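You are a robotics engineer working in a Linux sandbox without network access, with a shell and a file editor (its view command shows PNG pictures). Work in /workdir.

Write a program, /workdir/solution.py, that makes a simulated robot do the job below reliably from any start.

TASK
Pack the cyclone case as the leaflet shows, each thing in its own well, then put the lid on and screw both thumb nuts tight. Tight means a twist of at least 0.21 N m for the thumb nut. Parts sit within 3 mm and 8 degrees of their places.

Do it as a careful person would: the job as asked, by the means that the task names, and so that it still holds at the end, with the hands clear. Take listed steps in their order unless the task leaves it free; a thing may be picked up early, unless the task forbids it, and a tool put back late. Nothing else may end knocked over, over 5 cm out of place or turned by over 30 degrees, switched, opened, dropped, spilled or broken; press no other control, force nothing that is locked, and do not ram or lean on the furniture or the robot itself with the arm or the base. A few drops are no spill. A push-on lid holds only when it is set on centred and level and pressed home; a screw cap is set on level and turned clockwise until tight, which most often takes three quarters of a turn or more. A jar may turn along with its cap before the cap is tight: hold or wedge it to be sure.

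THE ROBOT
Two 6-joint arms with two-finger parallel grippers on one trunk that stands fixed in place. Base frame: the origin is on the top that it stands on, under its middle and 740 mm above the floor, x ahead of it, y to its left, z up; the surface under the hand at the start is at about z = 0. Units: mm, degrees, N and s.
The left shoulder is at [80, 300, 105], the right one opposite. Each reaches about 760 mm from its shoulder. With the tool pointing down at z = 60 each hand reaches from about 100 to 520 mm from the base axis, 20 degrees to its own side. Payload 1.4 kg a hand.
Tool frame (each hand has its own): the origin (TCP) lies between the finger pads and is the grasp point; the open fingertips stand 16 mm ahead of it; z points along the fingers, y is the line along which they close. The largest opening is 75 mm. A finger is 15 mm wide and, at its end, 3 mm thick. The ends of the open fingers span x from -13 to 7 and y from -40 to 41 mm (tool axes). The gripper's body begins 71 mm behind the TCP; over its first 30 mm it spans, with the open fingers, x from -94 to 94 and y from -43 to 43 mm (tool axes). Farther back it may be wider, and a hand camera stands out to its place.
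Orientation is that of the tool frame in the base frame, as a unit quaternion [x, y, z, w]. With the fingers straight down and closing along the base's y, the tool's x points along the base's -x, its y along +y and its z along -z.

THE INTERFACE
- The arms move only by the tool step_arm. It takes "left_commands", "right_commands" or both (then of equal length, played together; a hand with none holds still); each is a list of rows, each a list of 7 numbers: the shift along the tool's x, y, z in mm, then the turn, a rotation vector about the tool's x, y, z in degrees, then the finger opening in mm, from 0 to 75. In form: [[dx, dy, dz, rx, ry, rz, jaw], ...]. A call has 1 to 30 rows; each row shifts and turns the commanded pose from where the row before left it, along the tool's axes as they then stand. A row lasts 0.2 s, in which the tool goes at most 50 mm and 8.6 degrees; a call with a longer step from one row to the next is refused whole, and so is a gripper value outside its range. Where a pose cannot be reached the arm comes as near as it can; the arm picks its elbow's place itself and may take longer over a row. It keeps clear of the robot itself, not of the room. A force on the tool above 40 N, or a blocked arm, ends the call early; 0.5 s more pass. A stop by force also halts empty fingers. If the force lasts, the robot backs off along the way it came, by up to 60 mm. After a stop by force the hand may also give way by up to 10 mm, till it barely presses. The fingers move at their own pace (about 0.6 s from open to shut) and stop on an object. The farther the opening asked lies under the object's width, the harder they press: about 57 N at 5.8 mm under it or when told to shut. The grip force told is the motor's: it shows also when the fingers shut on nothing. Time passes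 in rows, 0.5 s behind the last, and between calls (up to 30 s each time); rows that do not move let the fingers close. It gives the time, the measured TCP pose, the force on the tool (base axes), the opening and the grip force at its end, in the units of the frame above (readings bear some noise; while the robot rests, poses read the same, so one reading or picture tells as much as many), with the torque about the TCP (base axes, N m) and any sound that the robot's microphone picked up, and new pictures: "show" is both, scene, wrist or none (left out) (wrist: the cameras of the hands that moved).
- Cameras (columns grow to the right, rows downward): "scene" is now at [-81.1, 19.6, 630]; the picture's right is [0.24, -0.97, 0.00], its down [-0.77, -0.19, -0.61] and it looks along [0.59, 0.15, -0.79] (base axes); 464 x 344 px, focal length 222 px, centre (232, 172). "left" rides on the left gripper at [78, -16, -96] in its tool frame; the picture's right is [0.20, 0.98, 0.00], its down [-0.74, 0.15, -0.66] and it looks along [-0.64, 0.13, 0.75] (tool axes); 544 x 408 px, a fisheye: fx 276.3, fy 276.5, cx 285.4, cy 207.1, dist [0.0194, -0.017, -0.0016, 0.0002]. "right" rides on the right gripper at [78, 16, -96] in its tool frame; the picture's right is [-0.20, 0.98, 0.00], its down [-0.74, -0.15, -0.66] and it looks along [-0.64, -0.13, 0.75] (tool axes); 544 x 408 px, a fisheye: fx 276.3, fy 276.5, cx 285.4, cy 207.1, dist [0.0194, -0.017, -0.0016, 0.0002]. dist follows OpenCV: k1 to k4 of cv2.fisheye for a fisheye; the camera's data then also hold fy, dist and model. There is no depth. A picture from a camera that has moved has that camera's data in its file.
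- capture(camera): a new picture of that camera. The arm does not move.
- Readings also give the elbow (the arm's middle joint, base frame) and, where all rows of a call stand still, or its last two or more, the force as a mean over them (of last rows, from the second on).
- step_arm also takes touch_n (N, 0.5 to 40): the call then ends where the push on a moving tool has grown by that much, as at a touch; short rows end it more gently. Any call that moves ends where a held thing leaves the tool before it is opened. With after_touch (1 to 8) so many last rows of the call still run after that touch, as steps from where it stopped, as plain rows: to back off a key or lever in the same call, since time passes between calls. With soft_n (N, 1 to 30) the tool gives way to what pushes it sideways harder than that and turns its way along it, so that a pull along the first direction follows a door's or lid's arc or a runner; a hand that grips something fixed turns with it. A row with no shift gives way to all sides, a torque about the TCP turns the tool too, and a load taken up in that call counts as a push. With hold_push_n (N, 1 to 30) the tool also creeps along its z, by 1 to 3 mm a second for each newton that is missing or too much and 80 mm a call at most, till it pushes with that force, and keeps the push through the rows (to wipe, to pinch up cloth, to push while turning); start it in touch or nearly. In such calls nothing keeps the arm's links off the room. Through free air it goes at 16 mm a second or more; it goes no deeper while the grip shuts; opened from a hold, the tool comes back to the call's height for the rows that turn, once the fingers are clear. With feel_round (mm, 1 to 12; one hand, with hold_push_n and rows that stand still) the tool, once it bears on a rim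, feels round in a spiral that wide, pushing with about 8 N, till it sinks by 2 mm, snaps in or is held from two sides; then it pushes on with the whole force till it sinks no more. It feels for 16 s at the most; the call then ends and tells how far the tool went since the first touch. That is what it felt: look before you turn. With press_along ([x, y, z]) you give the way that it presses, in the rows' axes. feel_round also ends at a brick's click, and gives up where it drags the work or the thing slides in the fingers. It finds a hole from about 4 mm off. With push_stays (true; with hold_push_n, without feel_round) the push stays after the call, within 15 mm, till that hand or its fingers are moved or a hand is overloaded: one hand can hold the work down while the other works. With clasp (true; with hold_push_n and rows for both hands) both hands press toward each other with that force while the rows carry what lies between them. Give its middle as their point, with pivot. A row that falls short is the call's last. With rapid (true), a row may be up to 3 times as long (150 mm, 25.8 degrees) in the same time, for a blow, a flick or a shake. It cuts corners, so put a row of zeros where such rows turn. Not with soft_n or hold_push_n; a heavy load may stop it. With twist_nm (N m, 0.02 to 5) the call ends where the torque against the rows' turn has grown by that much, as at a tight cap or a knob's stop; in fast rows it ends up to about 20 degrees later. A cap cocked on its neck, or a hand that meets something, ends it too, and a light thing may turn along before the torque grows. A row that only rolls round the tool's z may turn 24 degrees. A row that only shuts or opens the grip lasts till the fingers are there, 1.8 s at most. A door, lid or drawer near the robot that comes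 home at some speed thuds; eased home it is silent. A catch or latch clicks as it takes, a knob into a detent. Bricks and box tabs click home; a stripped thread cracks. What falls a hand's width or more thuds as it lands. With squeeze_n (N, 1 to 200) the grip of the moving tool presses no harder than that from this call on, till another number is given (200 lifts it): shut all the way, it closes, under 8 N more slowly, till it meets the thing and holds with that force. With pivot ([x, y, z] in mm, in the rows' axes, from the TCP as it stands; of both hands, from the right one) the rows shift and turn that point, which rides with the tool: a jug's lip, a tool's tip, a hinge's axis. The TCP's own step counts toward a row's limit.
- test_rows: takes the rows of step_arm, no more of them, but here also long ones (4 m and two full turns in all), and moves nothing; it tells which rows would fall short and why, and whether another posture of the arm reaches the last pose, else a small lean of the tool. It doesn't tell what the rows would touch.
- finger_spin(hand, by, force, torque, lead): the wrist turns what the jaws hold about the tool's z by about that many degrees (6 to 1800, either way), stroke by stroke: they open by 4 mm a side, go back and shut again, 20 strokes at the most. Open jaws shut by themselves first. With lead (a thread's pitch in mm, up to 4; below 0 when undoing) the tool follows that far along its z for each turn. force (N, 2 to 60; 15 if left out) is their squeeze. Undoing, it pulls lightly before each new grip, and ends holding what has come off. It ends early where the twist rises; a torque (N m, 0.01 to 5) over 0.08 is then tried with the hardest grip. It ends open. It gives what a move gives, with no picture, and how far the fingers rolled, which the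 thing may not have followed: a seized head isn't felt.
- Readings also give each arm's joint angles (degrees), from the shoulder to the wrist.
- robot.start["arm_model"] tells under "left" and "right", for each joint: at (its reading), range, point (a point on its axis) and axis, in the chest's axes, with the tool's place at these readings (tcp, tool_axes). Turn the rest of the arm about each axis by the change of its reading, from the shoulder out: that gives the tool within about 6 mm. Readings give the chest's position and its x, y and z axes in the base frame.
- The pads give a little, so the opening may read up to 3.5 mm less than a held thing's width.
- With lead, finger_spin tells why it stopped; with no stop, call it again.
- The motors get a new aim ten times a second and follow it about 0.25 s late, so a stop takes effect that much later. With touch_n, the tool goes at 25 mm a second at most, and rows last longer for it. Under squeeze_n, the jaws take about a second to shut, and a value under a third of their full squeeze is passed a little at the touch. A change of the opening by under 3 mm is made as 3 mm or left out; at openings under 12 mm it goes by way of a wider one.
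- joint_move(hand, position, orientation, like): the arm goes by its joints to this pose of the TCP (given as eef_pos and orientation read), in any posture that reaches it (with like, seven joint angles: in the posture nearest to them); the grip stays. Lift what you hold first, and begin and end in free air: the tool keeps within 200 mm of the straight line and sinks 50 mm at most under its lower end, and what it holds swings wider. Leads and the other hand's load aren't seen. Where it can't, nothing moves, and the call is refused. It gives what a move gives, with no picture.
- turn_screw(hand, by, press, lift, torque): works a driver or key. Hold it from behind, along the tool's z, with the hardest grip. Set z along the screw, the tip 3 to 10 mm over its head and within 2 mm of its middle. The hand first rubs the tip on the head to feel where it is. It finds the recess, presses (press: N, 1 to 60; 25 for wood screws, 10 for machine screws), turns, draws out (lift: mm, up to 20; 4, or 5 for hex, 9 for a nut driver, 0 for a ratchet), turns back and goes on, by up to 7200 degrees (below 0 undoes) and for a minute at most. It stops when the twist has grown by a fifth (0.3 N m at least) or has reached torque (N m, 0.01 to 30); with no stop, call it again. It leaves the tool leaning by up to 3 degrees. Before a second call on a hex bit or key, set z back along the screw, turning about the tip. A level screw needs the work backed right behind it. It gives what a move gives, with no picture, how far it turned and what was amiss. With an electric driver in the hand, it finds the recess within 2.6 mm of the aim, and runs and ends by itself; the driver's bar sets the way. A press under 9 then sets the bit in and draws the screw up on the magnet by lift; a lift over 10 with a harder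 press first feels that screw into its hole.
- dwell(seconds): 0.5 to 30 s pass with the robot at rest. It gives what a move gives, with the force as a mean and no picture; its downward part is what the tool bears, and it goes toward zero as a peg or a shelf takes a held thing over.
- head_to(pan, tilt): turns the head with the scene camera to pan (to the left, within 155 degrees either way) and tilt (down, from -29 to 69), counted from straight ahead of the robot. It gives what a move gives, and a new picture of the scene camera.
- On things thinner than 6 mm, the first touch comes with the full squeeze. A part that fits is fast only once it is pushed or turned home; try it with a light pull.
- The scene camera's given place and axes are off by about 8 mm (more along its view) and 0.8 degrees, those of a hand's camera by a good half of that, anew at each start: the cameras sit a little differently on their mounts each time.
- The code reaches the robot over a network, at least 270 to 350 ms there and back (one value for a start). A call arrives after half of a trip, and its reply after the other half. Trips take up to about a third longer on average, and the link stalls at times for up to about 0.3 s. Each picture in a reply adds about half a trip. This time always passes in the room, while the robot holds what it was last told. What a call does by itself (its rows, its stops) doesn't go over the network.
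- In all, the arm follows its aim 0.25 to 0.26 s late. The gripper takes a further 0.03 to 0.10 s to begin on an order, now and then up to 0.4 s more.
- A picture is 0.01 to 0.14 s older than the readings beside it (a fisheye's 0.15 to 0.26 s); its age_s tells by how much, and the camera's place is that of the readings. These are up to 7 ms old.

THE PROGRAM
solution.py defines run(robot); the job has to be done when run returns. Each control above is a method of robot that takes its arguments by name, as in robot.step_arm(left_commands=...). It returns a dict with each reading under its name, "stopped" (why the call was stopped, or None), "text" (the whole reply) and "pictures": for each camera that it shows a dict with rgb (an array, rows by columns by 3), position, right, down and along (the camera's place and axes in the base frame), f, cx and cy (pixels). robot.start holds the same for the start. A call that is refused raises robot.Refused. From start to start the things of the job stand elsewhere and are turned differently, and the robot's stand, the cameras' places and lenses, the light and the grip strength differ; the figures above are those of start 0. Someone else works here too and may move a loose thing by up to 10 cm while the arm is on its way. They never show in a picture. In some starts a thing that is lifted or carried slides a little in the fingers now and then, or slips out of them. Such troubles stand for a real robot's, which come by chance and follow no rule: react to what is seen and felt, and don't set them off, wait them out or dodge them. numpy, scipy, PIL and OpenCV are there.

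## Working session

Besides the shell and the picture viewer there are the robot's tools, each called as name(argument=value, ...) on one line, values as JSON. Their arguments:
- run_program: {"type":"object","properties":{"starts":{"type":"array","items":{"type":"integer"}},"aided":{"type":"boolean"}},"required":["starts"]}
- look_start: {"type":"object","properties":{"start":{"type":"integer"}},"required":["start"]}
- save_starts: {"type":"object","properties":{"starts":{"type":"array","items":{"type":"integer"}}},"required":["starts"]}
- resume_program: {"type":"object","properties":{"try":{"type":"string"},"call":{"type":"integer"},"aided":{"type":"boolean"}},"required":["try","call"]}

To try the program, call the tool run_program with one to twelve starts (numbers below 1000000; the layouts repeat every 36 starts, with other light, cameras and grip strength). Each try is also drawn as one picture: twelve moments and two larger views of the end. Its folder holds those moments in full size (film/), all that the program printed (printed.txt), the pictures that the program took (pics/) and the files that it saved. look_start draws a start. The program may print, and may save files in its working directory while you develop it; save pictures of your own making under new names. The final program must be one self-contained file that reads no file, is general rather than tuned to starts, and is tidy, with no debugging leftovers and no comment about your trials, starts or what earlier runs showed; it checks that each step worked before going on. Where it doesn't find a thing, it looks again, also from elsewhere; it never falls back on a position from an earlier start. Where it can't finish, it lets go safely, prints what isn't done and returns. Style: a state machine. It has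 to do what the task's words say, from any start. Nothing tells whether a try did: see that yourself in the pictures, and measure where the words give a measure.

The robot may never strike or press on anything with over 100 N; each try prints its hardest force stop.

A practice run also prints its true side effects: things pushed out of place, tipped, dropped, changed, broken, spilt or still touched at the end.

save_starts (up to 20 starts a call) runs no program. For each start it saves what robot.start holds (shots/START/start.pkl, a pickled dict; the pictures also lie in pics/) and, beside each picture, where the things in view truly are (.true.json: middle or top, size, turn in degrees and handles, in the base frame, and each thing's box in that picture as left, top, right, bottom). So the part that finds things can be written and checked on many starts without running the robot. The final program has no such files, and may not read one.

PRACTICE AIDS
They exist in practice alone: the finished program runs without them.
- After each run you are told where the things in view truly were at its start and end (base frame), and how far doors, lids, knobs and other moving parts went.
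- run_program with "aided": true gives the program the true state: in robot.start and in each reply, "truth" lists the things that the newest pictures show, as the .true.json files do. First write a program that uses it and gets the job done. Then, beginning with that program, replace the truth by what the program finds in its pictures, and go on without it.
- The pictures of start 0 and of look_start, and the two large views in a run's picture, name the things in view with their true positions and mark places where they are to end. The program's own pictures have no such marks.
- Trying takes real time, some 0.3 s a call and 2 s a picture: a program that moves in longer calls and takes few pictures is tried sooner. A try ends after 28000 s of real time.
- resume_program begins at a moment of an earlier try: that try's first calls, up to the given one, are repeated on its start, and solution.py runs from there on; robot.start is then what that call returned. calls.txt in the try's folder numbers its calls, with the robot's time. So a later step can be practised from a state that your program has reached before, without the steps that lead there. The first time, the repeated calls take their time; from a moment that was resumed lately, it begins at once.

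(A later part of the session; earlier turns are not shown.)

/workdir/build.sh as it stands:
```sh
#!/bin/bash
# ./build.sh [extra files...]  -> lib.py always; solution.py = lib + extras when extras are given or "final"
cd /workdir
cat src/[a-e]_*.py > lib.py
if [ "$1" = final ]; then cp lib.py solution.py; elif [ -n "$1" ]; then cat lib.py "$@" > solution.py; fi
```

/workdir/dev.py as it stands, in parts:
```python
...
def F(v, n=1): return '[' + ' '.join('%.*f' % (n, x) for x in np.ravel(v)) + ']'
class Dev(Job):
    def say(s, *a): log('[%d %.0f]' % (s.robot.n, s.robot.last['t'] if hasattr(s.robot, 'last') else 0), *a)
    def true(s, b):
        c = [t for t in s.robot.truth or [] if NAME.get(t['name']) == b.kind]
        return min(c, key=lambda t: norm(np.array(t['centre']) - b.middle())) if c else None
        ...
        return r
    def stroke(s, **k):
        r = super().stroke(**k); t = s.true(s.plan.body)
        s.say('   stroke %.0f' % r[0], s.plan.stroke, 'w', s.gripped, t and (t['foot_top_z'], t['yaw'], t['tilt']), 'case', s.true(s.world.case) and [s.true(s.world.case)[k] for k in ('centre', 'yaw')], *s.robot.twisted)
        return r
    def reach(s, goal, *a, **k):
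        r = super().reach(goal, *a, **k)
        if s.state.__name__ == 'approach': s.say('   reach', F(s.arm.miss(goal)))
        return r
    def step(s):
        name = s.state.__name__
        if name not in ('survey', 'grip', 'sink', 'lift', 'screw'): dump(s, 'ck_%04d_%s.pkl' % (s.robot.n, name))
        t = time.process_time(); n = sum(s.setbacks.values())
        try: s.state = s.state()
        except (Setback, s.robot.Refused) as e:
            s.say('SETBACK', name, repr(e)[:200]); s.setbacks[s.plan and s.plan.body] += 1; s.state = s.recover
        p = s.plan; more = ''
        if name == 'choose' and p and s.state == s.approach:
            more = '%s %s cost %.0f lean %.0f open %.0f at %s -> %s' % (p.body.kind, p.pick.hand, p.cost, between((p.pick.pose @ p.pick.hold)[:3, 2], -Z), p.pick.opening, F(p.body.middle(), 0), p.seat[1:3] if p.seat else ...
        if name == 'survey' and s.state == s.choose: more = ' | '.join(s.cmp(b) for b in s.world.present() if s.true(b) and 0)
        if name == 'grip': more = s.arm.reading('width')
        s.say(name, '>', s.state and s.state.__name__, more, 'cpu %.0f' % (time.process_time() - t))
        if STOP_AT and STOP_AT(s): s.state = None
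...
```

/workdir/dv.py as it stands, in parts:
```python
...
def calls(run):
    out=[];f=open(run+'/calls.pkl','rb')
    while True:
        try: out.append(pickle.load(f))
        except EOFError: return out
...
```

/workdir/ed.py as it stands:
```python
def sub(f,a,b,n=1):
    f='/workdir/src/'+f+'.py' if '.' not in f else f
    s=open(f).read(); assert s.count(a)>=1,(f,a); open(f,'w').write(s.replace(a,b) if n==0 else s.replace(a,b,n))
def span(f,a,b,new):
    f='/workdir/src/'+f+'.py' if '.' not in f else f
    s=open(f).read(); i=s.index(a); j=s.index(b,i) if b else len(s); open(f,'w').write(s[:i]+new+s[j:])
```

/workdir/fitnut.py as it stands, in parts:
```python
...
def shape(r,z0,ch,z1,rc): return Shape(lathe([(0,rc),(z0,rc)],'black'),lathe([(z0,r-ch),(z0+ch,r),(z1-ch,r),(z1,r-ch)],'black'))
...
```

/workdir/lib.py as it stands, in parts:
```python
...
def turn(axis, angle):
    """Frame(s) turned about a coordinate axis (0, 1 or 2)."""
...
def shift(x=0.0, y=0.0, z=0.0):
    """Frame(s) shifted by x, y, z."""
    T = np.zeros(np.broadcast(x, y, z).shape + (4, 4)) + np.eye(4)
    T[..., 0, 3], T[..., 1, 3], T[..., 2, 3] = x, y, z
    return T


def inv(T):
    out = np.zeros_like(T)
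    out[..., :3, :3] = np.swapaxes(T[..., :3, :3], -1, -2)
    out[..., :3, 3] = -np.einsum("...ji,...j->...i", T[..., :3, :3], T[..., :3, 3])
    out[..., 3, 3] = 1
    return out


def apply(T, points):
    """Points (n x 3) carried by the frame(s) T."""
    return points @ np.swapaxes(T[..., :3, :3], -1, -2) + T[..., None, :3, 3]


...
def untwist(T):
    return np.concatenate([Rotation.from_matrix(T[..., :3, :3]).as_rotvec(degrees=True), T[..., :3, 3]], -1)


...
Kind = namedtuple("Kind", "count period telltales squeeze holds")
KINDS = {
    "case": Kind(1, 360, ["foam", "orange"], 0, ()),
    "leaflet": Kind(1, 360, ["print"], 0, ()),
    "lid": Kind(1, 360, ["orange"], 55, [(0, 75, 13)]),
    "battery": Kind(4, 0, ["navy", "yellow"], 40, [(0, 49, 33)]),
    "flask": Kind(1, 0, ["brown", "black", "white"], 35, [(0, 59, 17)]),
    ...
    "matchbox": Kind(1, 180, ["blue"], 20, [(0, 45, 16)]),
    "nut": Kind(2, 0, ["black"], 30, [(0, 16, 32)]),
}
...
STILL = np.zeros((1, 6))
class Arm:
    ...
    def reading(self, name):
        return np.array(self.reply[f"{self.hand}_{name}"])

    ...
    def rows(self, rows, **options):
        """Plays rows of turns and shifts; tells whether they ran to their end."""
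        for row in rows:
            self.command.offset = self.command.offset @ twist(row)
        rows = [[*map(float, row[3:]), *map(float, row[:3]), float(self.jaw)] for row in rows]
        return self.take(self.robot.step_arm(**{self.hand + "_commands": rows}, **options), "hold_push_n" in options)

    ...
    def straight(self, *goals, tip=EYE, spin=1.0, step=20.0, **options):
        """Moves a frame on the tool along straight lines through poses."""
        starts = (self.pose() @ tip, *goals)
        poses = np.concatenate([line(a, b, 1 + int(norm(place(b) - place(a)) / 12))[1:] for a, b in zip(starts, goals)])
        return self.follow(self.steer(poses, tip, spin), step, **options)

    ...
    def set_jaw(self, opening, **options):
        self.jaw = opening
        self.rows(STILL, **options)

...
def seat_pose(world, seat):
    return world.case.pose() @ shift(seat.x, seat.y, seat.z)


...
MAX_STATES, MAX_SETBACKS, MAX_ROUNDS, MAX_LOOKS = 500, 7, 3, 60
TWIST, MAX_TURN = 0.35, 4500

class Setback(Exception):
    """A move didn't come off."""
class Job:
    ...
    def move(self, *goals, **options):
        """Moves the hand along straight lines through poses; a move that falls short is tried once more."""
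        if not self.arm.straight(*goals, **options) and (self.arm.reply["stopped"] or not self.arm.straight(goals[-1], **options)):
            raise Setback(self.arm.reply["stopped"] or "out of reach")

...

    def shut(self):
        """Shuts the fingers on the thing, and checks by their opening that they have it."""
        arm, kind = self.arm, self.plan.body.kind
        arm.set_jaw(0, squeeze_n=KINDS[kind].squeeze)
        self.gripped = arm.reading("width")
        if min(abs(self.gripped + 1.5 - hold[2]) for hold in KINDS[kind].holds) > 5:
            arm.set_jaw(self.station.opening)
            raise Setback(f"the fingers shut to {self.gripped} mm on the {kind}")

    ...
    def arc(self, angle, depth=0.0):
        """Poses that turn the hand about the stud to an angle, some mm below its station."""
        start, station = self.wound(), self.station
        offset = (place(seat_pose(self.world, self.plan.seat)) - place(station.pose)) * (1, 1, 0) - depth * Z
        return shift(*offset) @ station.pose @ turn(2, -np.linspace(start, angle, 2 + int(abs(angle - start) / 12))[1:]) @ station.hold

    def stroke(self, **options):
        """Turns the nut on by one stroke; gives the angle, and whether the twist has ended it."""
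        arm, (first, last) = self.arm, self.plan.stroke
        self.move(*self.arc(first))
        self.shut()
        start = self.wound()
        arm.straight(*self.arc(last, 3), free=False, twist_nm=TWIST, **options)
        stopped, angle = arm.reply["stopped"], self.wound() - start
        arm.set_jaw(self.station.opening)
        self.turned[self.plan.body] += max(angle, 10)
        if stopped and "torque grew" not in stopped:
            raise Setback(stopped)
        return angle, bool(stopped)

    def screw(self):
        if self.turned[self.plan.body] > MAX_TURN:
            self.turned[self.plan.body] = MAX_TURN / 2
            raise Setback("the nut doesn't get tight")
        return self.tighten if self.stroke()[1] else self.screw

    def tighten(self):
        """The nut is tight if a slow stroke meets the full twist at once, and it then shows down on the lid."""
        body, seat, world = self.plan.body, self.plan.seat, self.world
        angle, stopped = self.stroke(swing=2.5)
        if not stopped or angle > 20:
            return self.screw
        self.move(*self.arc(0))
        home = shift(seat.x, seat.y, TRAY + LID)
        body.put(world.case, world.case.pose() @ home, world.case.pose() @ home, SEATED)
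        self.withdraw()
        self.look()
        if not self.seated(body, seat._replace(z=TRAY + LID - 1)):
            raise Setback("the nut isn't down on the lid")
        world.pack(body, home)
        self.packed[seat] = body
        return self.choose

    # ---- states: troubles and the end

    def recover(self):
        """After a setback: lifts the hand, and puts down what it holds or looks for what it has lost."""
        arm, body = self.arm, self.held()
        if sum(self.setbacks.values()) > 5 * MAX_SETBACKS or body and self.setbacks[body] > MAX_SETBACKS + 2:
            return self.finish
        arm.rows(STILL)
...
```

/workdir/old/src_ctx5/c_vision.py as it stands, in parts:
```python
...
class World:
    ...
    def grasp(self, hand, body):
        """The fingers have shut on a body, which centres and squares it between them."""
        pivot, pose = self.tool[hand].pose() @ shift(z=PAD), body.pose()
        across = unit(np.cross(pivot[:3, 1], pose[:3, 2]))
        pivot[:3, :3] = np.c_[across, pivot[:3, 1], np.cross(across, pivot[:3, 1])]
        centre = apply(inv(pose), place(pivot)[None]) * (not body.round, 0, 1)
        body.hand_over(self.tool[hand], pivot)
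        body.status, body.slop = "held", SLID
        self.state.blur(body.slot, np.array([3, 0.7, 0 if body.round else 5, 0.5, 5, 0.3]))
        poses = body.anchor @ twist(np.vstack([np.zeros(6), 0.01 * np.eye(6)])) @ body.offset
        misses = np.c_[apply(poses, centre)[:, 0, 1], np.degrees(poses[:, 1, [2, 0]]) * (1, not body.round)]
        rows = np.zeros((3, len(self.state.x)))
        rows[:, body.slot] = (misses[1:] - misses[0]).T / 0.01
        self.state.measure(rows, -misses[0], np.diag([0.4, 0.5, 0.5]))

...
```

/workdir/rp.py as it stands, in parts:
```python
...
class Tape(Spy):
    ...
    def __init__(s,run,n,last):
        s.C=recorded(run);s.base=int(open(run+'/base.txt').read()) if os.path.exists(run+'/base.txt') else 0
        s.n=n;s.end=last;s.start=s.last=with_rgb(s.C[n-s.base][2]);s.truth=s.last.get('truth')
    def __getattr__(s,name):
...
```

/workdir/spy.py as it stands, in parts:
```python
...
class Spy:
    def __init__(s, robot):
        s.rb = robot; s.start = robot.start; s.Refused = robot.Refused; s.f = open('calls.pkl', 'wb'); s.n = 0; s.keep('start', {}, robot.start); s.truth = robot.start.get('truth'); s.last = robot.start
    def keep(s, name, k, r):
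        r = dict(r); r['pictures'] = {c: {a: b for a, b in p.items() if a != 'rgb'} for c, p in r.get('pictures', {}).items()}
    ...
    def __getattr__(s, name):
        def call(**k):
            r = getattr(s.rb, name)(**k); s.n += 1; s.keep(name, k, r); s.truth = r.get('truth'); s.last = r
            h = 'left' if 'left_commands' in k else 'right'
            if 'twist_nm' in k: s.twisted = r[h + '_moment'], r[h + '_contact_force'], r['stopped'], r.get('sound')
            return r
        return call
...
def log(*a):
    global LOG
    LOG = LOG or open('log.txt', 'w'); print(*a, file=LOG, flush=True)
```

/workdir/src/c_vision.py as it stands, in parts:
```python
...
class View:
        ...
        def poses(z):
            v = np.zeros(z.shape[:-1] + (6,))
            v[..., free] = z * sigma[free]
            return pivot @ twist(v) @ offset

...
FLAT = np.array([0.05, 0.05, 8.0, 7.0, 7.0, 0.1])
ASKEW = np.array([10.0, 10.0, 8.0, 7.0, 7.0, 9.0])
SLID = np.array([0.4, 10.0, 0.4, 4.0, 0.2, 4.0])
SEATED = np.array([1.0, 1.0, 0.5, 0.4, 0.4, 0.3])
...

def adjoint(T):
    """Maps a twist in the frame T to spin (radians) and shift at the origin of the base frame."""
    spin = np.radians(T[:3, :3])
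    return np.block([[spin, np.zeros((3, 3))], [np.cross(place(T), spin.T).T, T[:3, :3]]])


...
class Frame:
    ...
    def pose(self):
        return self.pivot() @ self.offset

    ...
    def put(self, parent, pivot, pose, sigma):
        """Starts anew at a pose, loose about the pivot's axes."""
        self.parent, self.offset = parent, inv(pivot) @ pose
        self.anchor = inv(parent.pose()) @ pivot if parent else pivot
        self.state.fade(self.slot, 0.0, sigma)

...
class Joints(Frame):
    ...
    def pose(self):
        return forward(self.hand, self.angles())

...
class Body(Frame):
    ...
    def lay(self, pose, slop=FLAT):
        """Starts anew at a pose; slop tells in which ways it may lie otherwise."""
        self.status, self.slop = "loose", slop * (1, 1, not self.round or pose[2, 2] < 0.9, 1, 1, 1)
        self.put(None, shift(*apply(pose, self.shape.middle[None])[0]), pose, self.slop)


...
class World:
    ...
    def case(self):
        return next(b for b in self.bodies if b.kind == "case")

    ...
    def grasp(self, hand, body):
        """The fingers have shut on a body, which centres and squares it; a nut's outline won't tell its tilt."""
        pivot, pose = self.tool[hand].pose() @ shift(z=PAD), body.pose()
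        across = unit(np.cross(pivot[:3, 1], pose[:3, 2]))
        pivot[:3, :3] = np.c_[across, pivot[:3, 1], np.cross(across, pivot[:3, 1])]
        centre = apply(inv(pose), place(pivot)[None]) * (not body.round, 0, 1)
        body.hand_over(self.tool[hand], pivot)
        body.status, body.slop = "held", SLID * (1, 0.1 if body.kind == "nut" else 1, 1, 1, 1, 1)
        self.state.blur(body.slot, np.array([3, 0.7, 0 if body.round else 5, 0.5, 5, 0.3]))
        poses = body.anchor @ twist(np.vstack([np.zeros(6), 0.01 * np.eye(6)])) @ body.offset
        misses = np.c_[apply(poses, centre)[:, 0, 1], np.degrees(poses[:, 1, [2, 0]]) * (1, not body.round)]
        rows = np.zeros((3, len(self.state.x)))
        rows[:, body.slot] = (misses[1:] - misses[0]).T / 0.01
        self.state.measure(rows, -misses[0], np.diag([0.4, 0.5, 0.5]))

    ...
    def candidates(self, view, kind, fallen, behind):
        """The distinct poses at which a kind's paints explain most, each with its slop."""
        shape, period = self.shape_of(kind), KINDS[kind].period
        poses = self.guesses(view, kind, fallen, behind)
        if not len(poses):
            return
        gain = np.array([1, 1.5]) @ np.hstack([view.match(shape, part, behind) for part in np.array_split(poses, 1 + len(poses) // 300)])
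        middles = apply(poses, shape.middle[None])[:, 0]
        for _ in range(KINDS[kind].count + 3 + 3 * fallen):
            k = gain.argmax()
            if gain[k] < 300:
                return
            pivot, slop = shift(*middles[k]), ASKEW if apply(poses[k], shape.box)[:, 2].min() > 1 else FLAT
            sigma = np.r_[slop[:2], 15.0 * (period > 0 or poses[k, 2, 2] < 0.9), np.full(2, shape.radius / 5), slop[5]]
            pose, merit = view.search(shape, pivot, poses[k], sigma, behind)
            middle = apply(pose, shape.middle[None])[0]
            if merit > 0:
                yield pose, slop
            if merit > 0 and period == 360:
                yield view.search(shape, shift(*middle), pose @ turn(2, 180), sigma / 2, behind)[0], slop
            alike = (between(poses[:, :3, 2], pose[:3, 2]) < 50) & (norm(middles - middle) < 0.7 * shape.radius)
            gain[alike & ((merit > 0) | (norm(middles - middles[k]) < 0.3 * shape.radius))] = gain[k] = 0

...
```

```bash
cd /workdir && cat > e1.py <<'E'
from ed import *
sub('c_vision','''SLID * (1, 0.1 if body.kind == "nut" else 1, 1, 1, 1, 1)''','slop_of(body.kind, SLID)')
sub('c_vision','''centres and squares it; a nut's outline won't tell its tilt."""''','''centres and squares it between them."""''')
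sub('c_vision','''def adjoint(T):''','''def slop_of(kind, slop):
    """A nut's outline hardly tells its tilt, so that isn't left loose."""
    return np.minimum(slop, (1, 1, 99, 99, 99, 99)) if kind == "nut" else slop


def adjoint(T):''')
sub('c_vision','''"loose", slop * (1, 1, not self.round''','''"loose", slop_of(self.kind, slop) * (1, 1, not self.round''')
sub('c_vision','''shift(*middles[k]), ASKEW if apply(poses[k], shape.box)[:, 2].min() > 1 else FLAT''','''shift(*middles[k]), slop_of(kind, ASKEW if apply(poses[k], shape.box)[:, 2].min() > 1 else FLAT)''')
sub('b_zkit','"nut": Kind(2, 0, ["black"], 30,','"nut": Kind(2, 0, ["black"], 40,')
sub('e_job','TWIST, MAX_TURN = 0.35, 4500','''MAX_TURN = 4500
# Torques as the motors read them, with about 0.1 N m of their own friction.
SNUG, TIGHT, VERY_TIGHT = 0.3, 0.38, 0.48''')
sub('e_job','''    def shut(self):''','''    def shut(self, squeeze=None):''')
sub('e_job','squeeze_n=KINDS[kind].squeeze)','squeeze_n=squeeze or KINDS[kind].squeeze)')
span('e_job','    def stroke(self','        self.move(*self.arc(0))','''    def screw(self):
        """Turns the nut on by one stroke, till it is snug."""
        arm, body, (first, last) = self.arm, self.plan.body, self.plan.stroke
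        self.turned[body] += last - first
        if self.turned[body] > MAX_TURN:
            self.turned[body] = MAX_TURN / 2
            raise Setback("the nut doesn't get tight")
        self.move(*self.arc(first))
        self.shut()
        arm.straight(*self.arc(last, 3), free=False, twist_nm=SNUG)
        stopped, torque = arm.reply["stopped"], arm.reading("moment")[2]
        arm.set_jaw(self.station.opening)
        if stopped and "torque grew" not in stopped:
            raise Setback(stopped)
        return self.tighten if stopped or torque > 0.8 * SNUG else self.screw

    def tighten(self):
        """Turns on in small steps with the hardest grip, till the resting hand reads more than the twist asked."""
        arm, body, seat, world = self.arm, self.plan.body, self.plan.seat, self.world
        self.move(*self.arc(self.plan.stroke[0]))
        self.shut(200)
        torques = []
        while len(torques) < 15 and min(torques[-2:], default=0) < VERY_TIGHT:
            stud = inv(arm.pose()) @ seat_pose(world, seat)
            arm.rows(np.vstack([untwist(stud @ turn(2, -1.5) @ inv(stud)), STILL, STILL]))
            torques.append(arm.reading("moment")[2])
        arm.set_jaw(self.station.opening)
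        if np.mean(torques[-3:]) < TIGHT:
            return self.screw
''')
sub('e_job','''        body.put(world.case, world.case.pose() @ home, world.case.pose() @ home, SEATED)''','''        body.put(world.case, world.case.pose() @ home, world.case.pose() @ home, SEATED)''')
span('dev.py','    def stroke(s','    def reach(s','''    def shut(s, *a):
        super().shut(*a); s.robot.torques = []
    def tighten(s):
        r = super().tighten(); t = s.true(s.plan.body); s.say('   torques', s.robot.torques, t and t['yaw']); return r
''')
sub('dev.py',"        if name == 'grip': more","        if name == 'screw': more = '%s %s %s' % (F(p.stroke, 0), s.robot.twisted, s.true(p.body) and [s.true(p.body)[k] for k in ('foot_top_z', 'yaw')])\n        if name == 'grip': more")
sub('spy.py',"r['stopped'], r.get('sound')\n","bool(r['stopped'])\n            if len(k.get(h + '_commands', ())) == 3: s.torques.append(r[h + '_moment'][2])\n            if r.get('sound') or 'sound' in r['text']: log('      SOUND', r.get('sound'), [l for l in r['text'].split('\\n') if 'sound' in l])\n")
sub('spy.py',"s.last = robot.start\n","s.last = robot.start; s.torques = []; s.twisted = None\n")
E
python e1.py && grep -n "sound" runs/01[4-8]*/calls.txt | head -5; python - <<'E'
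import dv,glob
for d in sorted(glob.glob('runs/01[4-9]*')+glob.glob('runs/02*')):
    try: C=dv.calls(d)
    except Exception: continue
    for i,(n,k,r) in enumerate(C):
        L=[l for l in r['text'].split('\n') if any(w in l for w in('thud','click','sound','heard','left the','slip'))]
        if L: print(d,i,L,r['stopped'])
E
cat runs/01[4-7]*/log.txt | grep -n -i "slipped" | cut -c1-200
```

```text
runs/024_start2 28 ['stopped in row 4 (left hand): the held thing left the tool; the commanded pose is now the measured one'] stopped in row 4 (left hand): the held thing left the tool; the commanded pose is now the measured one
```

```bash
cd /workdir && cut -c1-200 runs/024_start2/log.txt | head -52 | tail -42; grep -n -i "setback" runs/01[4-8]*/log.txt | cut -c1-220 | head -40
```

```text
[428 852] grip > lift 13.8 cpu 0
[430 855]    look lid held fit 2.5 221/274 
[430 855] lift > carry  cpu 0
[432 860]    look lid held fit 2.5 226/270 
[432 860] carry > set_down  cpu 0
[434 863] set_down > release  cpu 0
[437 867]    look lid loose fit 2.4 153/167 
[437 867] release > choose  cpu 0
[437 867] choose > approach lid left cost 10 lean 10 open 35 at [281 399 42] -> (0, 0) cpu 0
[439 871]    look lid loose fit 2.5 214/231 
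[440 873]    reach [0.0 -0.3 -0.1 1.8 0.4 1.7]
[441 874]    look lid loose fit 2.7 238/256 
[442 876]    reach [0.1 0.1 -0.0 1.0 0.7 0.8]
[442 876] approach > grip  cpu 0
[443 877] grip > lift 13.8 cpu 0
[444 879] SETBACK lift Setback('stopped in row 4 (left hand): the held thing left the tool; the commanded pose is now the measured one')
[444 879] lift > recover  cpu 0
[447 883]    look lid loose fit 2.6 231/250  +lid[296 401 42]
[447 883] recover > choose  cpu 2
[447 883] choose > survey  cpu 0
[450 898]    look 
[450 898] survey > survey  cpu 1
[450 898] survey > choose  cpu 0
[450 898] choose > approach lid left cost 15 lean 0 open 35 at [296 402 42] -> (0, 0) cpu 0
[452 906]    look lid loose fit 2.6 220/239 
[453 908]    reach [-0.2 -0.3 0.1 0.1 -0.3 0.1]
[454 909]    look lid loose fit 2.6 255/277 
[455 911]    reach [-0.2 0.0 -0.0 -0.1 -0.8 -0.3]
[455 911] approach > grip  cpu 1
[456 912] grip > lift 13.8 cpu 0
[458 915]    look lid held fit 2.6 189/261 
[458 915] lift > carry  cpu 0
[460 922]    look lid held fit 2.9 237/271 
[460 922] carry > watch  cpu 0
[463 929]    look lid held fit 3.0 243/271 err [-0.4 1.4 -1.2] tilt 9/9
[463 929] watch > fit  cpu 1
[464 931]    lower 57 foot [-1.5 0.2 57.1] tilt 0.4 F [-5 3 -6]
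[466 934]    look lid held fit 3.0 239/270 err [-0.7 0.0 -1.1] tilt 0/1
[467 936]    lower 38 foot [-0.7 1.3 39.2] tilt 0.1 F [3 -4 -1]
[467 936] fit > sink  cpu 1
[468 937]    lower 31 foot [-0.4 1.0 33.5] tilt 0.0 F [4 -4 -1]
[470 939]    look lid held fit 3.0 238/270 err [-0.5 0.1 -1.2] tilt 0/0
runs/018_start2/log.txt:243:[249 514] SETBACK approach Setback("the hand didn't get to the tin")
runs/018_start2/log.txt:273:[279 557] SETBACK release Setback("the tin doesn't sit in its seat")
runs/018_start2/log.txt:345:[348 694] SETBACK approach Setback("the bandage doesn't show clearly")
runs/018_start2/log.txt:394:[395 788] SETBACK approach Setback("the bandage doesn't show clearly")
runs/018_start2/log.txt:558:[578 1374] SETBACK survey Setback('out of reach')
runs/018_start2/log.txt:639:[668 1683] SETBACK survey Setback('out of reach')
runs/018_start2/log.txt:718:[756 1996] SETBACK survey Setback('out of reach')
runs/018_start2/log.txt:769:[813 2197] SETBACK survey Setback('out of reach')
runs/018_start2/log.txt:880:[941 2627] SETBACK survey Setback('out of reach')
runs/018_start2/log.txt:885:[945 2632] SETBACK survey Setback('out of reach')
runs/018_start2/log.txt:890:[949 2637] SETBACK survey Setback('out of reach')
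runs/018_start2/log.txt:895:[953 2642] SETBACK survey Setback('out of reach')
runs/018_start2/log.txt:900:[957 2647] SETBACK survey Setback('out of reach')
runs/018_start2/log.txt:905:[961 2652] SETBACK survey Setback('out of reach')
runs/018_start2/log.txt:910:[965 2658] SETBACK survey Setback('out of reach')
runs/018_start2/log.txt:915:[969 2663] SETBACK survey Setback('out of reach')
runs/018_start2/log.txt:920:[973 2668] SETBACK survey Setback('out of reach')
runs/018_start2/log.txt:925:[977 2672] SETBACK survey Setback('out of reach')
runs/018_start2/log.txt:930:[981 2677] SETBACK survey Setback('out of reach')
runs/018_start2/log.txt:935:[985 2682] SETBACK survey Setback('out of reach')
runs/018_start2/log.txt:940:[989 2687] SETBACK survey Setback('out of reach')
runs/018_start2/log.txt:945:[993 2692] SETBACK survey Setback('out of reach')
runs/018_start2/log.txt:950:[997 2697] SETBACK survey Setback('out of reach')
runs/018_start2/log.txt:955:[1001 2702] SETBACK survey Setback('out of reach')
runs/018_start2/log.txt:960:[1005 2707] SETBACK survey Setback('out of reach')
runs/018_start2/log.txt:965:[1009 2712] SETBACK survey Setback('out of reach')
runs/018_start2/log.txt:970:[1013 2717] SETBACK survey Setback('out of reach')
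runs/018_start2/log.txt:975:[1017 2722] SETBACK survey Setback('out of reach')
runs/018_start2/log.txt:980:[1021 2727] SETBACK survey Setback('out of reach')
runs/018_start2/log.txt:985:[1025 2732] SETBACK survey Setback('out of reach')
runs/018_start2/log.txt:990:[1029 2737] SETBACK survey Setback('out of reach')
runs/018_start2/log.txt:995:[1033 2742] SETBACK survey Setback('out of reach')
runs/018_start2/log.txt:1000:[1037 2748] SETBACK survey Setback('out of reach')
runs/018_start2/log.txt:1005:[1041 2753] SETBACK survey Setback('out of reach')
runs/018_start2/log.txt:1010:[1045 2758] SETBACK survey Setback('out of reach')
runs/018_start2/log.txt:1015:[1049 2763] SETBACK survey Setback('out of reach')
```

```bash
cd /workdir && cat > x7.py <<'E'
STOP_AT=lambda j: j.robot.n>1000 or sum(j.setbacks.values())>22
E
./build.sh spy.py dev.py x7.py && sed -i 's/s.n=n;s.end=last;/s.n=n;s.end=last;s.torques=[];s.twisted=None;/' rp.py && python rp.py 024 517 612 2>&1 | cut -c1-200 | tail -12; free -m
```

```text
[596 1289] tighten > screw  cpu 0
[600 1295] screw > tighten [-110 50] None [[88.0, 110.0], -14.0] cpu 0
[608 1309]    torques [] -15.0
[608 1309] tighten > screw  cpu 0
[608 1309] SETBACK screw Setback('the fingers shut to 53.7 mm on the nut')
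[608 1309] screw > recover [-110 50] None [[88.0, 110.0], -15.0] cpu 0
[609 1310]    look nut loose fit 3.1 40/50 err [-0.8 -1.9 0.1] tilt 1/0
[609 1310] recover > choose  cpu 0
[609 1310] choose > approach nut left cost 24 lean 15 open 54 at [461 168 99] -> (-122.0, 0) cpu 0
[611 1315]    look nut loose unseen err [-0.8 -1.9 0.1] tilt 1/0
[611 1315] SETBACK approach Setback("the nut doesn't show clearly")
[611 1315] approach > recover  cpu 0
               total        used        free      shared  buff/cache   available
Mem:            3984         388        3250          13         570        3596
Swap:              0           0           0
```

run_program(starts=[3,4,5,6,7,8,9,10], aided=true)

```text
start 3: the program ran to its end; ended at 1699 s after 723 calls; force stops 1, the hardest at 40 N; side effects: none; picture: runs/025_start3/film.png
truly, at the start (base frame, mm): cyclone case middle [350.0, -80.0, 51.0], turned -90.0 degrees; large battery middle [399.0, -269.0, 31.0], turned 40.0 degrees; large battery middle [454.0, -367.0, 31.0], turned -36.0 degrees; large battery middle [325.0, -250.0, 31.0], turned -90.0 degrees; large battery middle [197.0, -161.0, 31.0], turned -100.0 degrees; tablet tube middle [410.0, 241.0, 33.0], turned 175.0 degrees; antiseptic flask middle [355.0, 93.0, 33.0], turned 6.0 degrees; pocket radio middle [232.0, -305.0, 31.0], turned 2.0 degrees; pocket torch middle [235.0, -259.0, 15.0], turned 0.0 degrees; flat sardine tin middle [443.0, 139.0, 30.0], turned -52.0 degrees; flat sardine tin middle [501.0, -455.0, 30.0], turned -169.0 degrees; storm candle middle [210.0, -3.0, 29.0], turned -111.0 degrees; storm candle middle [284.0, 94.0, 29.0], turned -86.0 degrees; storm candle middle [217.0, 58.0, 29.0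], turned -99.0 degrees; storm matchbox middle [325.0, -330.0, 27.0], turned -105.0 degrees; bandage roll middle [485.0, -250.0, 27.0], turned -178.0 degrees
truly, at the end (base frame, mm): cyclone case middle [350.0, -80.0, 51.0], turned -90.0 degrees; orange lid middle [351.0, -81.0, 76.0], turned -90.0 degrees; thumb nut middle [350.0, 42.0, 99.0], turned -142.0 degrees; thumb nut middle [350.0, -202.0, 99.0], turned -97.0 degrees
The case is packed and closed.
packed 18 tight dict_values([np.int64(2280), np.int64(2280)]) setbacks 0 calls 723

start 4: the program ran to its end; ended at 548 s after 246 calls; force stops 0; side effects: none; picture: runs/025_start4/film.png
truly, at the start (base frame, mm): cyclone case middle [350.0, 220.0, 51.0], turned -90.0 degrees; large battery middle [405.0, -10.0, 31.0], turned -180.0 degrees; large battery middle [372.0, -199.0, 31.0], turned 11.0 degrees; large battery middle [316.0, 46.0, 31.0], turned -87.0 degrees; large battery middle [290.0, -70.0, 31.0], turned 35.0 degrees; tablet tube middle [480.0, 456.0, 33.0], turned -16.0 degrees; antiseptic flask middle [415.0, 425.0, 33.0], turned 158.0 degrees; pocket radio middle [204.0, 10.0, 31.0], turned 13.0 degrees; pocket torch middle [197.0, 133.0, 15.0], turned 94.0 degrees; flat sardine tin middle [539.0, 528.0, 30.0], turned 74.0 degrees; flat sardine tin middle [365.0, 10.0, 30.0], turned -90.0 degrees; storm candle middle [201.0, 292.0, 29.0], turned -119.0 degrees; storm candle middle [286.0, 407.0, 29.0], turned -93.0 degrees; storm candle middle [197.0, 347.0, 29.0], turned -4.0 degrees; storm matchbox middle [314.0, -6.0, 27.0], turned 163.0 degrees; bandage roll middle [425.0, 50.0, 27.0], turned 90.0 degrees
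truly, at the end (base frame, mm): cyclone case middle [353.0, 222.0, 51.0], turned -89.0 degrees; large battery middle [423.0, 291.0, 43.0], turned 81.0 degrees; large battery middle [423.0, 248.0, 43.0], turned -20.0 degrees; large battery middle [424.0, 203.0, 43.0], turned -45.0 degrees; large battery middle [422.0, 336.0, 43.0], turned -53.0 degrees; tablet tube middle [425.0, 161.0, 45.0], turned 147.0 degrees; antiseptic flask middle [426.0, 117.0, 45.0], turned 128.0 degrees; pocket radio middle [373.0, 280.0, 43.0], turned -89.0 degrees; pocket torch middle [374.0, 166.0, 41.0], turned -89.0 degrees; flat sardine tin middle [539.0, 528.0, 30.0], turned 74.0 degrees; flat sardine tin middle [365.0, 10.0, 30.0], turned -90.0 degrees; storm candle middle [201.0, 292.0, 29.0], turned -119.0 degrees; storm candle middle [286.0, 407.0, 29.0], turned -93.0 degrees; storm candle middle [197.0, 347.0, 29.0], turned -4.0 degrees; storm matchbox middle [314.0, -6.0, 27.0], turned 163.0 degrees; bandage roll middle [425.0, 50.0, 27.0], turned 90.0 degrees
Not done: torch, tin, tin, candle, candle, candle, bandage, matchbox, lid, nut, nut
packed 7 tight dict_values([]) setbacks 10 calls 246

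start 5: the program ran to its end; ended at 692 s after 286 calls; force stops 0; side effects: none; picture: runs/025_start5/film.png
truly, at the start (base frame, mm): cyclone case middle [332.0, 49.0, 51.0], turned -135.0 degrees; large battery middle [179.0, -324.0, 31.0], turned 123.0 degrees; large battery middle [98.0, -55.0, 31.0], turned -129.0 degrees; large battery middle [56.0, -118.0, 31.0], turned -128.0 degrees; large battery middle [109.0, -175.0, 31.0], turned -71.0 degrees; tablet tube middle [450.0, 180.0, 33.0], turned -75.0 degrees; antiseptic flask middle [555.0, 90.0, 33.0], turned 105.0 degrees; pocket radio middle [187.0, 106.0, 31.0], turned 43.0 degrees; pocket torch middle [111.0, 12.0, 15.0], turned -49.0 degrees; flat sardine tin middle [534.0, 145.0, 30.0], turned -135.0 degrees; flat sardine tin middle [188.0, -124.0, 30.0], turned -136.0 degrees; storm candle middle [287.0, 229.0, 29.0], turned 1.0 degrees; storm candle middle [371.0, 259.0, 29.0], turned 16.0 degrees; storm candle middle [627.0, 165.0, 29.0], turned -33.0 degrees; storm matchbox middle [144.0, -104.0, 27.0], turned -119.0 degrees; bandage roll middle [153.0, -222.0, 27.0], turned -101.0 degrees
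truly, at the end (base frame, mm): cyclone case middle [332.0, 49.0, 51.0], turned -135.0 degrees; large battery middle [369.0, -14.0, 43.0], turned -30.0 degrees; large battery middle [461.0, 78.0, 43.0], turned 125.0 degrees; large battery middle [431.0, 48.0, 43.0], turned -136.0 degrees; large battery middle [399.0, 17.0, 43.0], turned -3.0 degrees; tablet tube middle [338.0, -46.0, 45.0], turned 135.0 degrees; antiseptic flask middle [308.0, -76.0, 45.0], turned 161.0 degrees; pocket radio middle [389.0, 76.0, 43.0], turned -135.0 degrees; pocket torch middle [309.0, -5.0, 41.0], turned -135.0 degrees; flat sardine tin middle [534.0, 145.0, 30.0], turned -135.0 degrees; flat sardine tin middle [188.0, -124.0, 30.0], turned -136.0 degrees; storm candle middle [287.0, 229.0, 29.0], turned 1.0 degrees; storm candle middle [371.0, 259.0, 29.0], turned 16.0 degrees; storm candle middle [627.0, 165.0, 29.0], turned -33.0 degrees; storm matchbox middle [144.0, -104.0, 27.0], turned -119.0 degrees; bandage roll middle [153.0, -222.0, 27.0], turned -101.0 degrees
Not done: torch, tin, tin, candle, candle, candle, bandage, matchbox, lid, nut, nut
packed 7 tight dict_values([]) setbacks 9 calls 286

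start 6: the program ran to its end; ended at 1752 s after 721 calls; force stops 0; side effects: none; picture: runs/025_start6/film.png
truly, at the start (base frame, mm): cyclone case middle [403.0, 120.0, 51.0], turned -135.0 degrees; large battery middle [145.0, -11.0, 31.0], turned 167.0 degrees; large battery middle [223.0, 153.0, 31.0], turned -103.0 degrees; large battery middle [443.0, -40.0, 31.0], turned -141.0 degrees; large battery middle [160.0, -143.0, 31.0], turned -135.0 degrees; tablet tube middle [735.0, 188.0, 33.0], turned 124.0 degrees; antiseptic flask middle [753.0, 248.0, 33.0], turned -52.0 degrees; pocket radio middle [143.0, 74.0, 31.0], turned -40.0 degrees; pocket torch middle [202.0, 81.0, 15.0], turned -45.0 degrees; flat sardine tin middle [604.0, 236.0, 30.0], turned -130.0 degrees; flat sardine tin middle [229.0, -64.0, 30.0], turned -116.0 degrees; storm candle middle [591.0, 112.0, 29.0], turned 35.0 degrees; storm candle middle [351.0, 284.0, 29.0], turned -66.0 degrees; storm candle middle [425.0, 342.0, 29.0], turned -128.0 degrees; storm matchbox middle [518.0, 35.0, 27.0], turned 16.0 degrees; bandage roll middle [336.0, -62.0, 27.0], turned 44.0 degrees
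truly, at the end (base frame, mm): cyclone case middle [403.0, 120.0, 51.0], turned -135.0 degrees; orange lid middle [404.0, 121.0, 77.0], turned -135.0 degrees; thumb nut middle [489.0, 207.0, 99.0], turned 54.0 degrees; thumb nut middle [317.0, 34.0, 99.0], turned 22.0 degrees
The case is packed and closed.
packed 18 tight dict_values([np.int64(2280), np.int64(2240)]) setbacks 7 calls 721

start 7: the program ran to its end; ended at 1460 s after 619 calls; force stops 0; side effects: none; picture: runs/025_start7/film.png
truly, at the start (base frame, mm): cyclone case middle [403.0, 120.0, 51.0], turned -135.0 degrees; large battery middle [221.0, 142.0, 31.0], turned 93.0 degrees; large battery middle [223.0, 4.0, 31.0], turned -135.0 degrees; large battery middle [265.0, 18.0, 31.0], turned -135.0 degrees; large battery middle [225.0, -210.0, 31.0], turned 166.0 degrees; tablet tube middle [648.0, 222.0, 33.0], turned -165.0 degrees; antiseptic flask middle [506.0, 244.0, 33.0], turned -45.0 degrees; pocket radio middle [126.0, 60.0, 31.0], turned -42.0 degrees; pocket torch middle [202.0, 81.0, 15.0], turned -45.0 degrees; flat sardine tin middle [728.0, 259.0, 30.0], turned 79.0 degrees; flat sardine tin middle [251.0, -91.0, 30.0], turned -148.0 degrees; storm candle middle [477.0, 272.0, 29.0], turned -135.0 degrees; storm candle middle [614.0, 159.0, 29.0], turned 115.0 degrees; storm candle middle [356.0, 295.0, 29.0], turned 18.0 degrees; storm matchbox middle [210.0, -48.0, 27.0], turned -147.0 degrees; bandage roll middle [336.0, -53.0, 27.0], turned 45.0 degrees
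truly, at the end (base frame, mm): cyclone case middle [403.0, 121.0, 51.0], turned -135.0 degrees; orange lid middle [402.0, 119.0, 77.0], turned -135.0 degrees; thumb nut middle [316.0, 34.0, 99.0], turned 163.0 degrees; thumb nut middle [489.0, 207.0, 99.0], turned 48.0 degrees
The case is packed and closed.
packed 18 tight dict_values([np.int64(2280), np.int64(2340)]) setbacks 1 calls 619

start 8: the program ran to its end; ended at 1800 s after 1001 calls; force stops 0; side effects: case torch is still touched; picture: runs/025_start8/film.png
truly, at the start (base frame, mm): cyclone case middle [403.0, 120.0, 51.0], turned -135.0 degrees; large battery middle [363.0, -86.0, 31.0], turned -47.0 degrees; large battery middle [203.0, -23.0, 31.0], turned -143.0 degrees; large battery middle [265.0, 18.0, 31.0], turned -135.0 degrees; large battery middle [181.0, -158.0, 31.0], turned -152.0 degrees; tablet tube middle [616.0, 154.0, 33.0], turned 3.0 degrees; antiseptic flask middle [579.0, 267.0, 33.0], turned -97.0 degrees; pocket radio middle [128.0, 57.0, 31.0], turned -72.0 degrees; pocket torch middle [231.0, 169.0, 15.0], turned 19.0 degrees; flat sardine tin middle [605.0, 216.0, 30.0], turned -135.0 degrees; flat sardine tin middle [265.0, -39.0, 30.0], turned -135.0 degrees; storm candle middle [726.0, 276.0, 29.0], turned 157.0 degrees; storm candle middle [353.0, 295.0, 29.0], turned 88.0 degrees; storm candle middle [516.0, 295.0, 29.0], turned 71.0 degrees; storm matchbox middle [233.0, -251.0, 27.0], turned -72.0 degrees; bandage roll middle [415.0, -60.0, 27.0], turned 27.0 degrees
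truly, at the end (base frame, mm): cyclone case middle [403.0, 120.0, 51.0], turned -135.0 degrees; large battery middle [533.0, 149.0, 43.0], turned 23.0 degrees; large battery middle [440.0, 55.0, 43.0], turned 160.0 degrees; large battery middle [501.0, 118.0, 43.0], turned -50.0 degrees; large battery middle [471.0, 86.0, 43.0], turned -105.0 degrees; tablet tube middle [408.0, 26.0, 45.0], turned 52.0 degrees; pocket radio middle [461.0, 149.0, 56.0], turned -135.0 degrees; pocket torch middle [116.0, -102.0, 15.0], turned -2.0 degrees; flat sardine tin middle [605.0, 216.0, 30.0], turned -135.0 degrees; flat sardine tin middle [265.0, -39.0, 30.0], turned -135.0 degrees; storm candle middle [726.0, 276.0, 29.0], turned 157.0 degrees; storm candle middle [353.0, 295.0, 29.0], turned 88.0 degrees; storm candle middle [516.0, 295.0, 29.0], turned 71.0 degrees; storm matchbox middle [233.0, -251.0, 27.0], turned -72.0 degrees; bandage roll middle [415.0, -60.0, 27.0], turned 27.0 degrees; orange lid middle [595.0, 490.0, 44.0], turned 144.0 degrees
packed 6 tight dict_values([]) setbacks 3 calls 1001

start 9: the program ran to its end; ended at 370 s after 156 calls; force stops 0; side effects: none; picture: runs/025_start9/film.png
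truly, at the start (base frame, mm): cyclone case middle [350.0, 20.0, 51.0], turned -90.0 degrees; large battery middle [465.0, -191.0, 31.0], turned 4.0 degrees; large battery middle [316.0, -216.0, 31.0], turned -88.0 degrees; large battery middle [325.0, -150.0, 31.0], turned -90.0 degrees; large battery middle [446.0, -272.0, 31.0], turned -37.0 degrees; tablet tube middle [467.0, 335.0, 33.0], turned -105.0 degrees; antiseptic flask middle [411.0, 230.0, 33.0], turned -162.0 degrees; pocket radio middle [214.0, -198.0, 31.0], turned 15.0 degrees; pocket torch middle [201.0, -69.0, 15.0], turned -75.0 degrees; flat sardine tin middle [190.0, 142.0, 30.0], turned -84.0 degrees; flat sardine tin middle [378.0, -192.0, 30.0], turned -75.0 degrees; storm candle middle [321.0, 187.0, 29.0], turned -81.0 degrees; storm candle middle [255.0, 205.0, 29.0], turned -81.0 degrees; storm candle middle [472.0, 237.0, 29.0], turned 116.0 degrees; storm matchbox middle [493.0, -20.0, 27.0], turned -141.0 degrees; bandage roll middle [485.0, -137.0, 27.0], turned 3.0 degrees
truly, at the end (base frame, mm): cyclone case middle [350.0, 20.0, 51.0], turned -90.0 degrees; large battery middle [421.0, 0.0, 43.0], turned -33.0 degrees; large battery middle [113.0, -151.0, 17.0], turned -175.0 degrees; large battery middle [421.0, 132.0, 43.0], turned 9.0 degrees; large battery middle [421.0, 43.0, 43.0], turned 48.0 degrees; tablet tube middle [467.0, 335.0, 33.0], turned -105.0 degrees; antiseptic flask middle [411.0, 230.0, 33.0], turned -162.0 degrees; pocket radio middle [214.0, -198.0, 31.0], turned 15.0 degrees; pocket torch middle [201.0, -69.0, 15.0], turned -75.0 degrees; flat sardine tin middle [190.0, 142.0, 30.0], turned -84.0 degrees; flat sardine tin middle [378.0, -192.0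, 30.0], turned -75.0 degrees; storm candle middle [321.0, 187.0, 29.0], turned -81.0 degrees; storm candle middle [255.0, 205.0, 29.0], turned -81.0 degrees; storm candle middle [472.0, 237.0, 29.0], turned 116.0 degrees; storm matchbox middle [493.0, -20.0, 27.0], turned -141.0 degrees; bandage roll middle [485.0, -137.0, 27.0], turned 3.0 degrees
Not done: battery, flask, tube, torch, radio, tin, tin, candle, candle, candle, bandage, matchbox, lid, nut, nut
packed 3 tight dict_values([]) setbacks 8 calls 156

start 10: the program ran to its end; ended at 2016 s after 875 calls; force stops 0; side effects: none; picture: runs/025_start10/film.png
truly, at the start (base frame, mm): cyclone case middle [403.0, 120.0, 51.0], turned -135.0 degrees; large battery middle [265.0, -136.0, 31.0], turned -128.0 degrees; large battery middle [184.0, -26.0, 31.0], turned -130.0 degrees; large battery middle [265.0, 18.0, 31.0], turned -135.0 degrees; large battery middle [382.0, -88.0, 31.0], turned 43.0 degrees; tablet tube middle [237.0, 178.0, 33.0], turned -32.0 degrees; antiseptic flask middle [708.0, 226.0, 33.0], turned 43.0 degrees; pocket radio middle [173.0, 53.0, 31.0], turned -45.0 degrees; pocket torch middle [202.0, 81.0, 15.0], turned -45.0 degrees; flat sardine tin middle [610.0, 245.0, 30.0], turned 120.0 degrees; flat sardine tin middle [265.0, -39.0, 30.0], turned -135.0 degrees; storm candle middle [507.0, 33.0, 29.0], turned -60.0 degrees; storm candle middle [678.0, 350.0, 29.0], turned -137.0 degrees; storm candle middle [349.0, 290.0, 29.0], turned -141.0 degrees; storm matchbox middle [244.0, -18.0, 27.0], turned -135.0 degrees; bandage roll middle [318.0, -77.0, 27.0], turned 52.0 degrees
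truly, at the end (base frame, mm): cyclone case middle [403.0, 120.0, 51.0], turned -135.0 degrees; orange lid middle [403.0, 121.0, 77.0], turned -135.0 degrees; thumb nut middle [489.0, 206.0, 99.0], turned -120.0 degrees; thumb nut middle [317.0, 34.0, 99.0], turned 123.0 degrees
The case is packed and closed.
packed 18 tight dict_values([np.int64(2280), np.int64(2250)]) setbacks 5 calls 875
```

```bash
cd /workdir; for s in 3 4 5 6 7 8 9 10; do echo "== $s"; grep -E "SETBACK|torques|SOUND" runs/025_start$s/log.txt | cut -c1-200 | head -14; done
```

```text
== 3
[622 1399]    torques [0.1, 0.2, 0.39, 0.38, 0.41, 0.41, 0.55, 0.43, 0.4, 0.46, 0.44, 0.49, 0.56] None
[721 1693]    torques [0.02, 0.23, 0.37, 0.38, 0.38, 0.46, 0.45, 0.49, 0.53, 0.07] None
== 4
[59 176] SETBACK approach Setback("the battery doesn't show clearly")
[87 241] SETBACK approach Setback("the battery doesn't show clearly")
[180 417] SETBACK release Setback("the radio doesn't sit in its seat")
[235 524] SETBACK release Setback("the torch doesn't sit in its seat")
== 5
[151 409] SETBACK approach Setback("the flask doesn't show clearly")
[156 417] SETBACK approach Setback("the flask doesn't show clearly")
[270 637] SETBACK release Setback("the torch doesn't sit in its seat")
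== 6
[72 183] SETBACK lift Setback('stopped in row 4 (left hand): the held thing left the tool; the commanded pose is now the measured one')
[199 465] SETBACK approach Setback("the flask doesn't show clearly")
[206 476] SETBACK approach Setback("the flask doesn't show clearly")
[216 492] SETBACK approach Setback("the hand didn't get to the flask")
[226 508] SETBACK approach Setback("the hand didn't get to the flask")
[460 993] SETBACK approach Setback("the matchbox doesn't show clearly")
[468 1008] SETBACK approach Setback("the matchbox doesn't show clearly")
[625 1448]    torques [0.15, 0.33, 0.33, 0.34, 0.36, 0.4, 0.42, 0.4, 0.46, 0.49, 0.47, 0.48, 0.49] None
[719 1746]    torques [0.13, 0.26, 0.36, 0.38, 0.42, 0.44, 0.46, 0.51, 0.47, 0.51, 0.58] None
== 7
[131 289] SETBACK approach Setback("the hand didn't get to the tube")
[526 1170]    torques [0.15, 0.32, 0.3, 0.4, 0.34, 0.37, 0.4, 0.37, 0.39, 0.43, 0.6, 0.51] None
[617 1454]    torques [0.04, 0.3, 0.3, 0.29, 0.34, 0.39, 0.43, 0.47, 0.49, 0.48] None
== 8
[117 265] SETBACK fit Setback("the battery doesn't go into its seat")
[150 339] SETBACK fit Setback("the battery doesn't go into its seat")
[253 541] SETBACK release Setback("the radio doesn't sit in its seat")
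== 9
[88 200] SETBACK lift Setback('stopped in row 4 (right hand): the held thing left the tool; the commanded pose is now the measured one')
[138 312] SETBACK lift Setback('stopped in row 4 (left hand): the held thing left the tool; the commanded pose is now the measured one')
== 10
[142 327] SETBACK grip Setback('the fingers shut to 26.2 mm on the flask')
[202 449] SETBACK fit Setback("the radio doesn't go into its seat")
[234 520] SETBACK fit Setback("the radio doesn't go into its seat")
[280 624] SETBACK fit Setback("the radio doesn't go into its seat")
[418 916] SETBACK fit Setback("the radio doesn't go into its seat")
[771 1688]    torques [0.15, 0.3, 0.38, 0.36, 0.39, 0.46, 0.51, 0.46, 0.46, 0.54, 0.56] None
[873 2010]    torques [0.09, 0.29, 0.34, 0.34, 0.41, 0.42, 0.45, 0.41, 0.44, 0.45, 0.43, 0.41, 0.43, 0.51, 0.56] None
```

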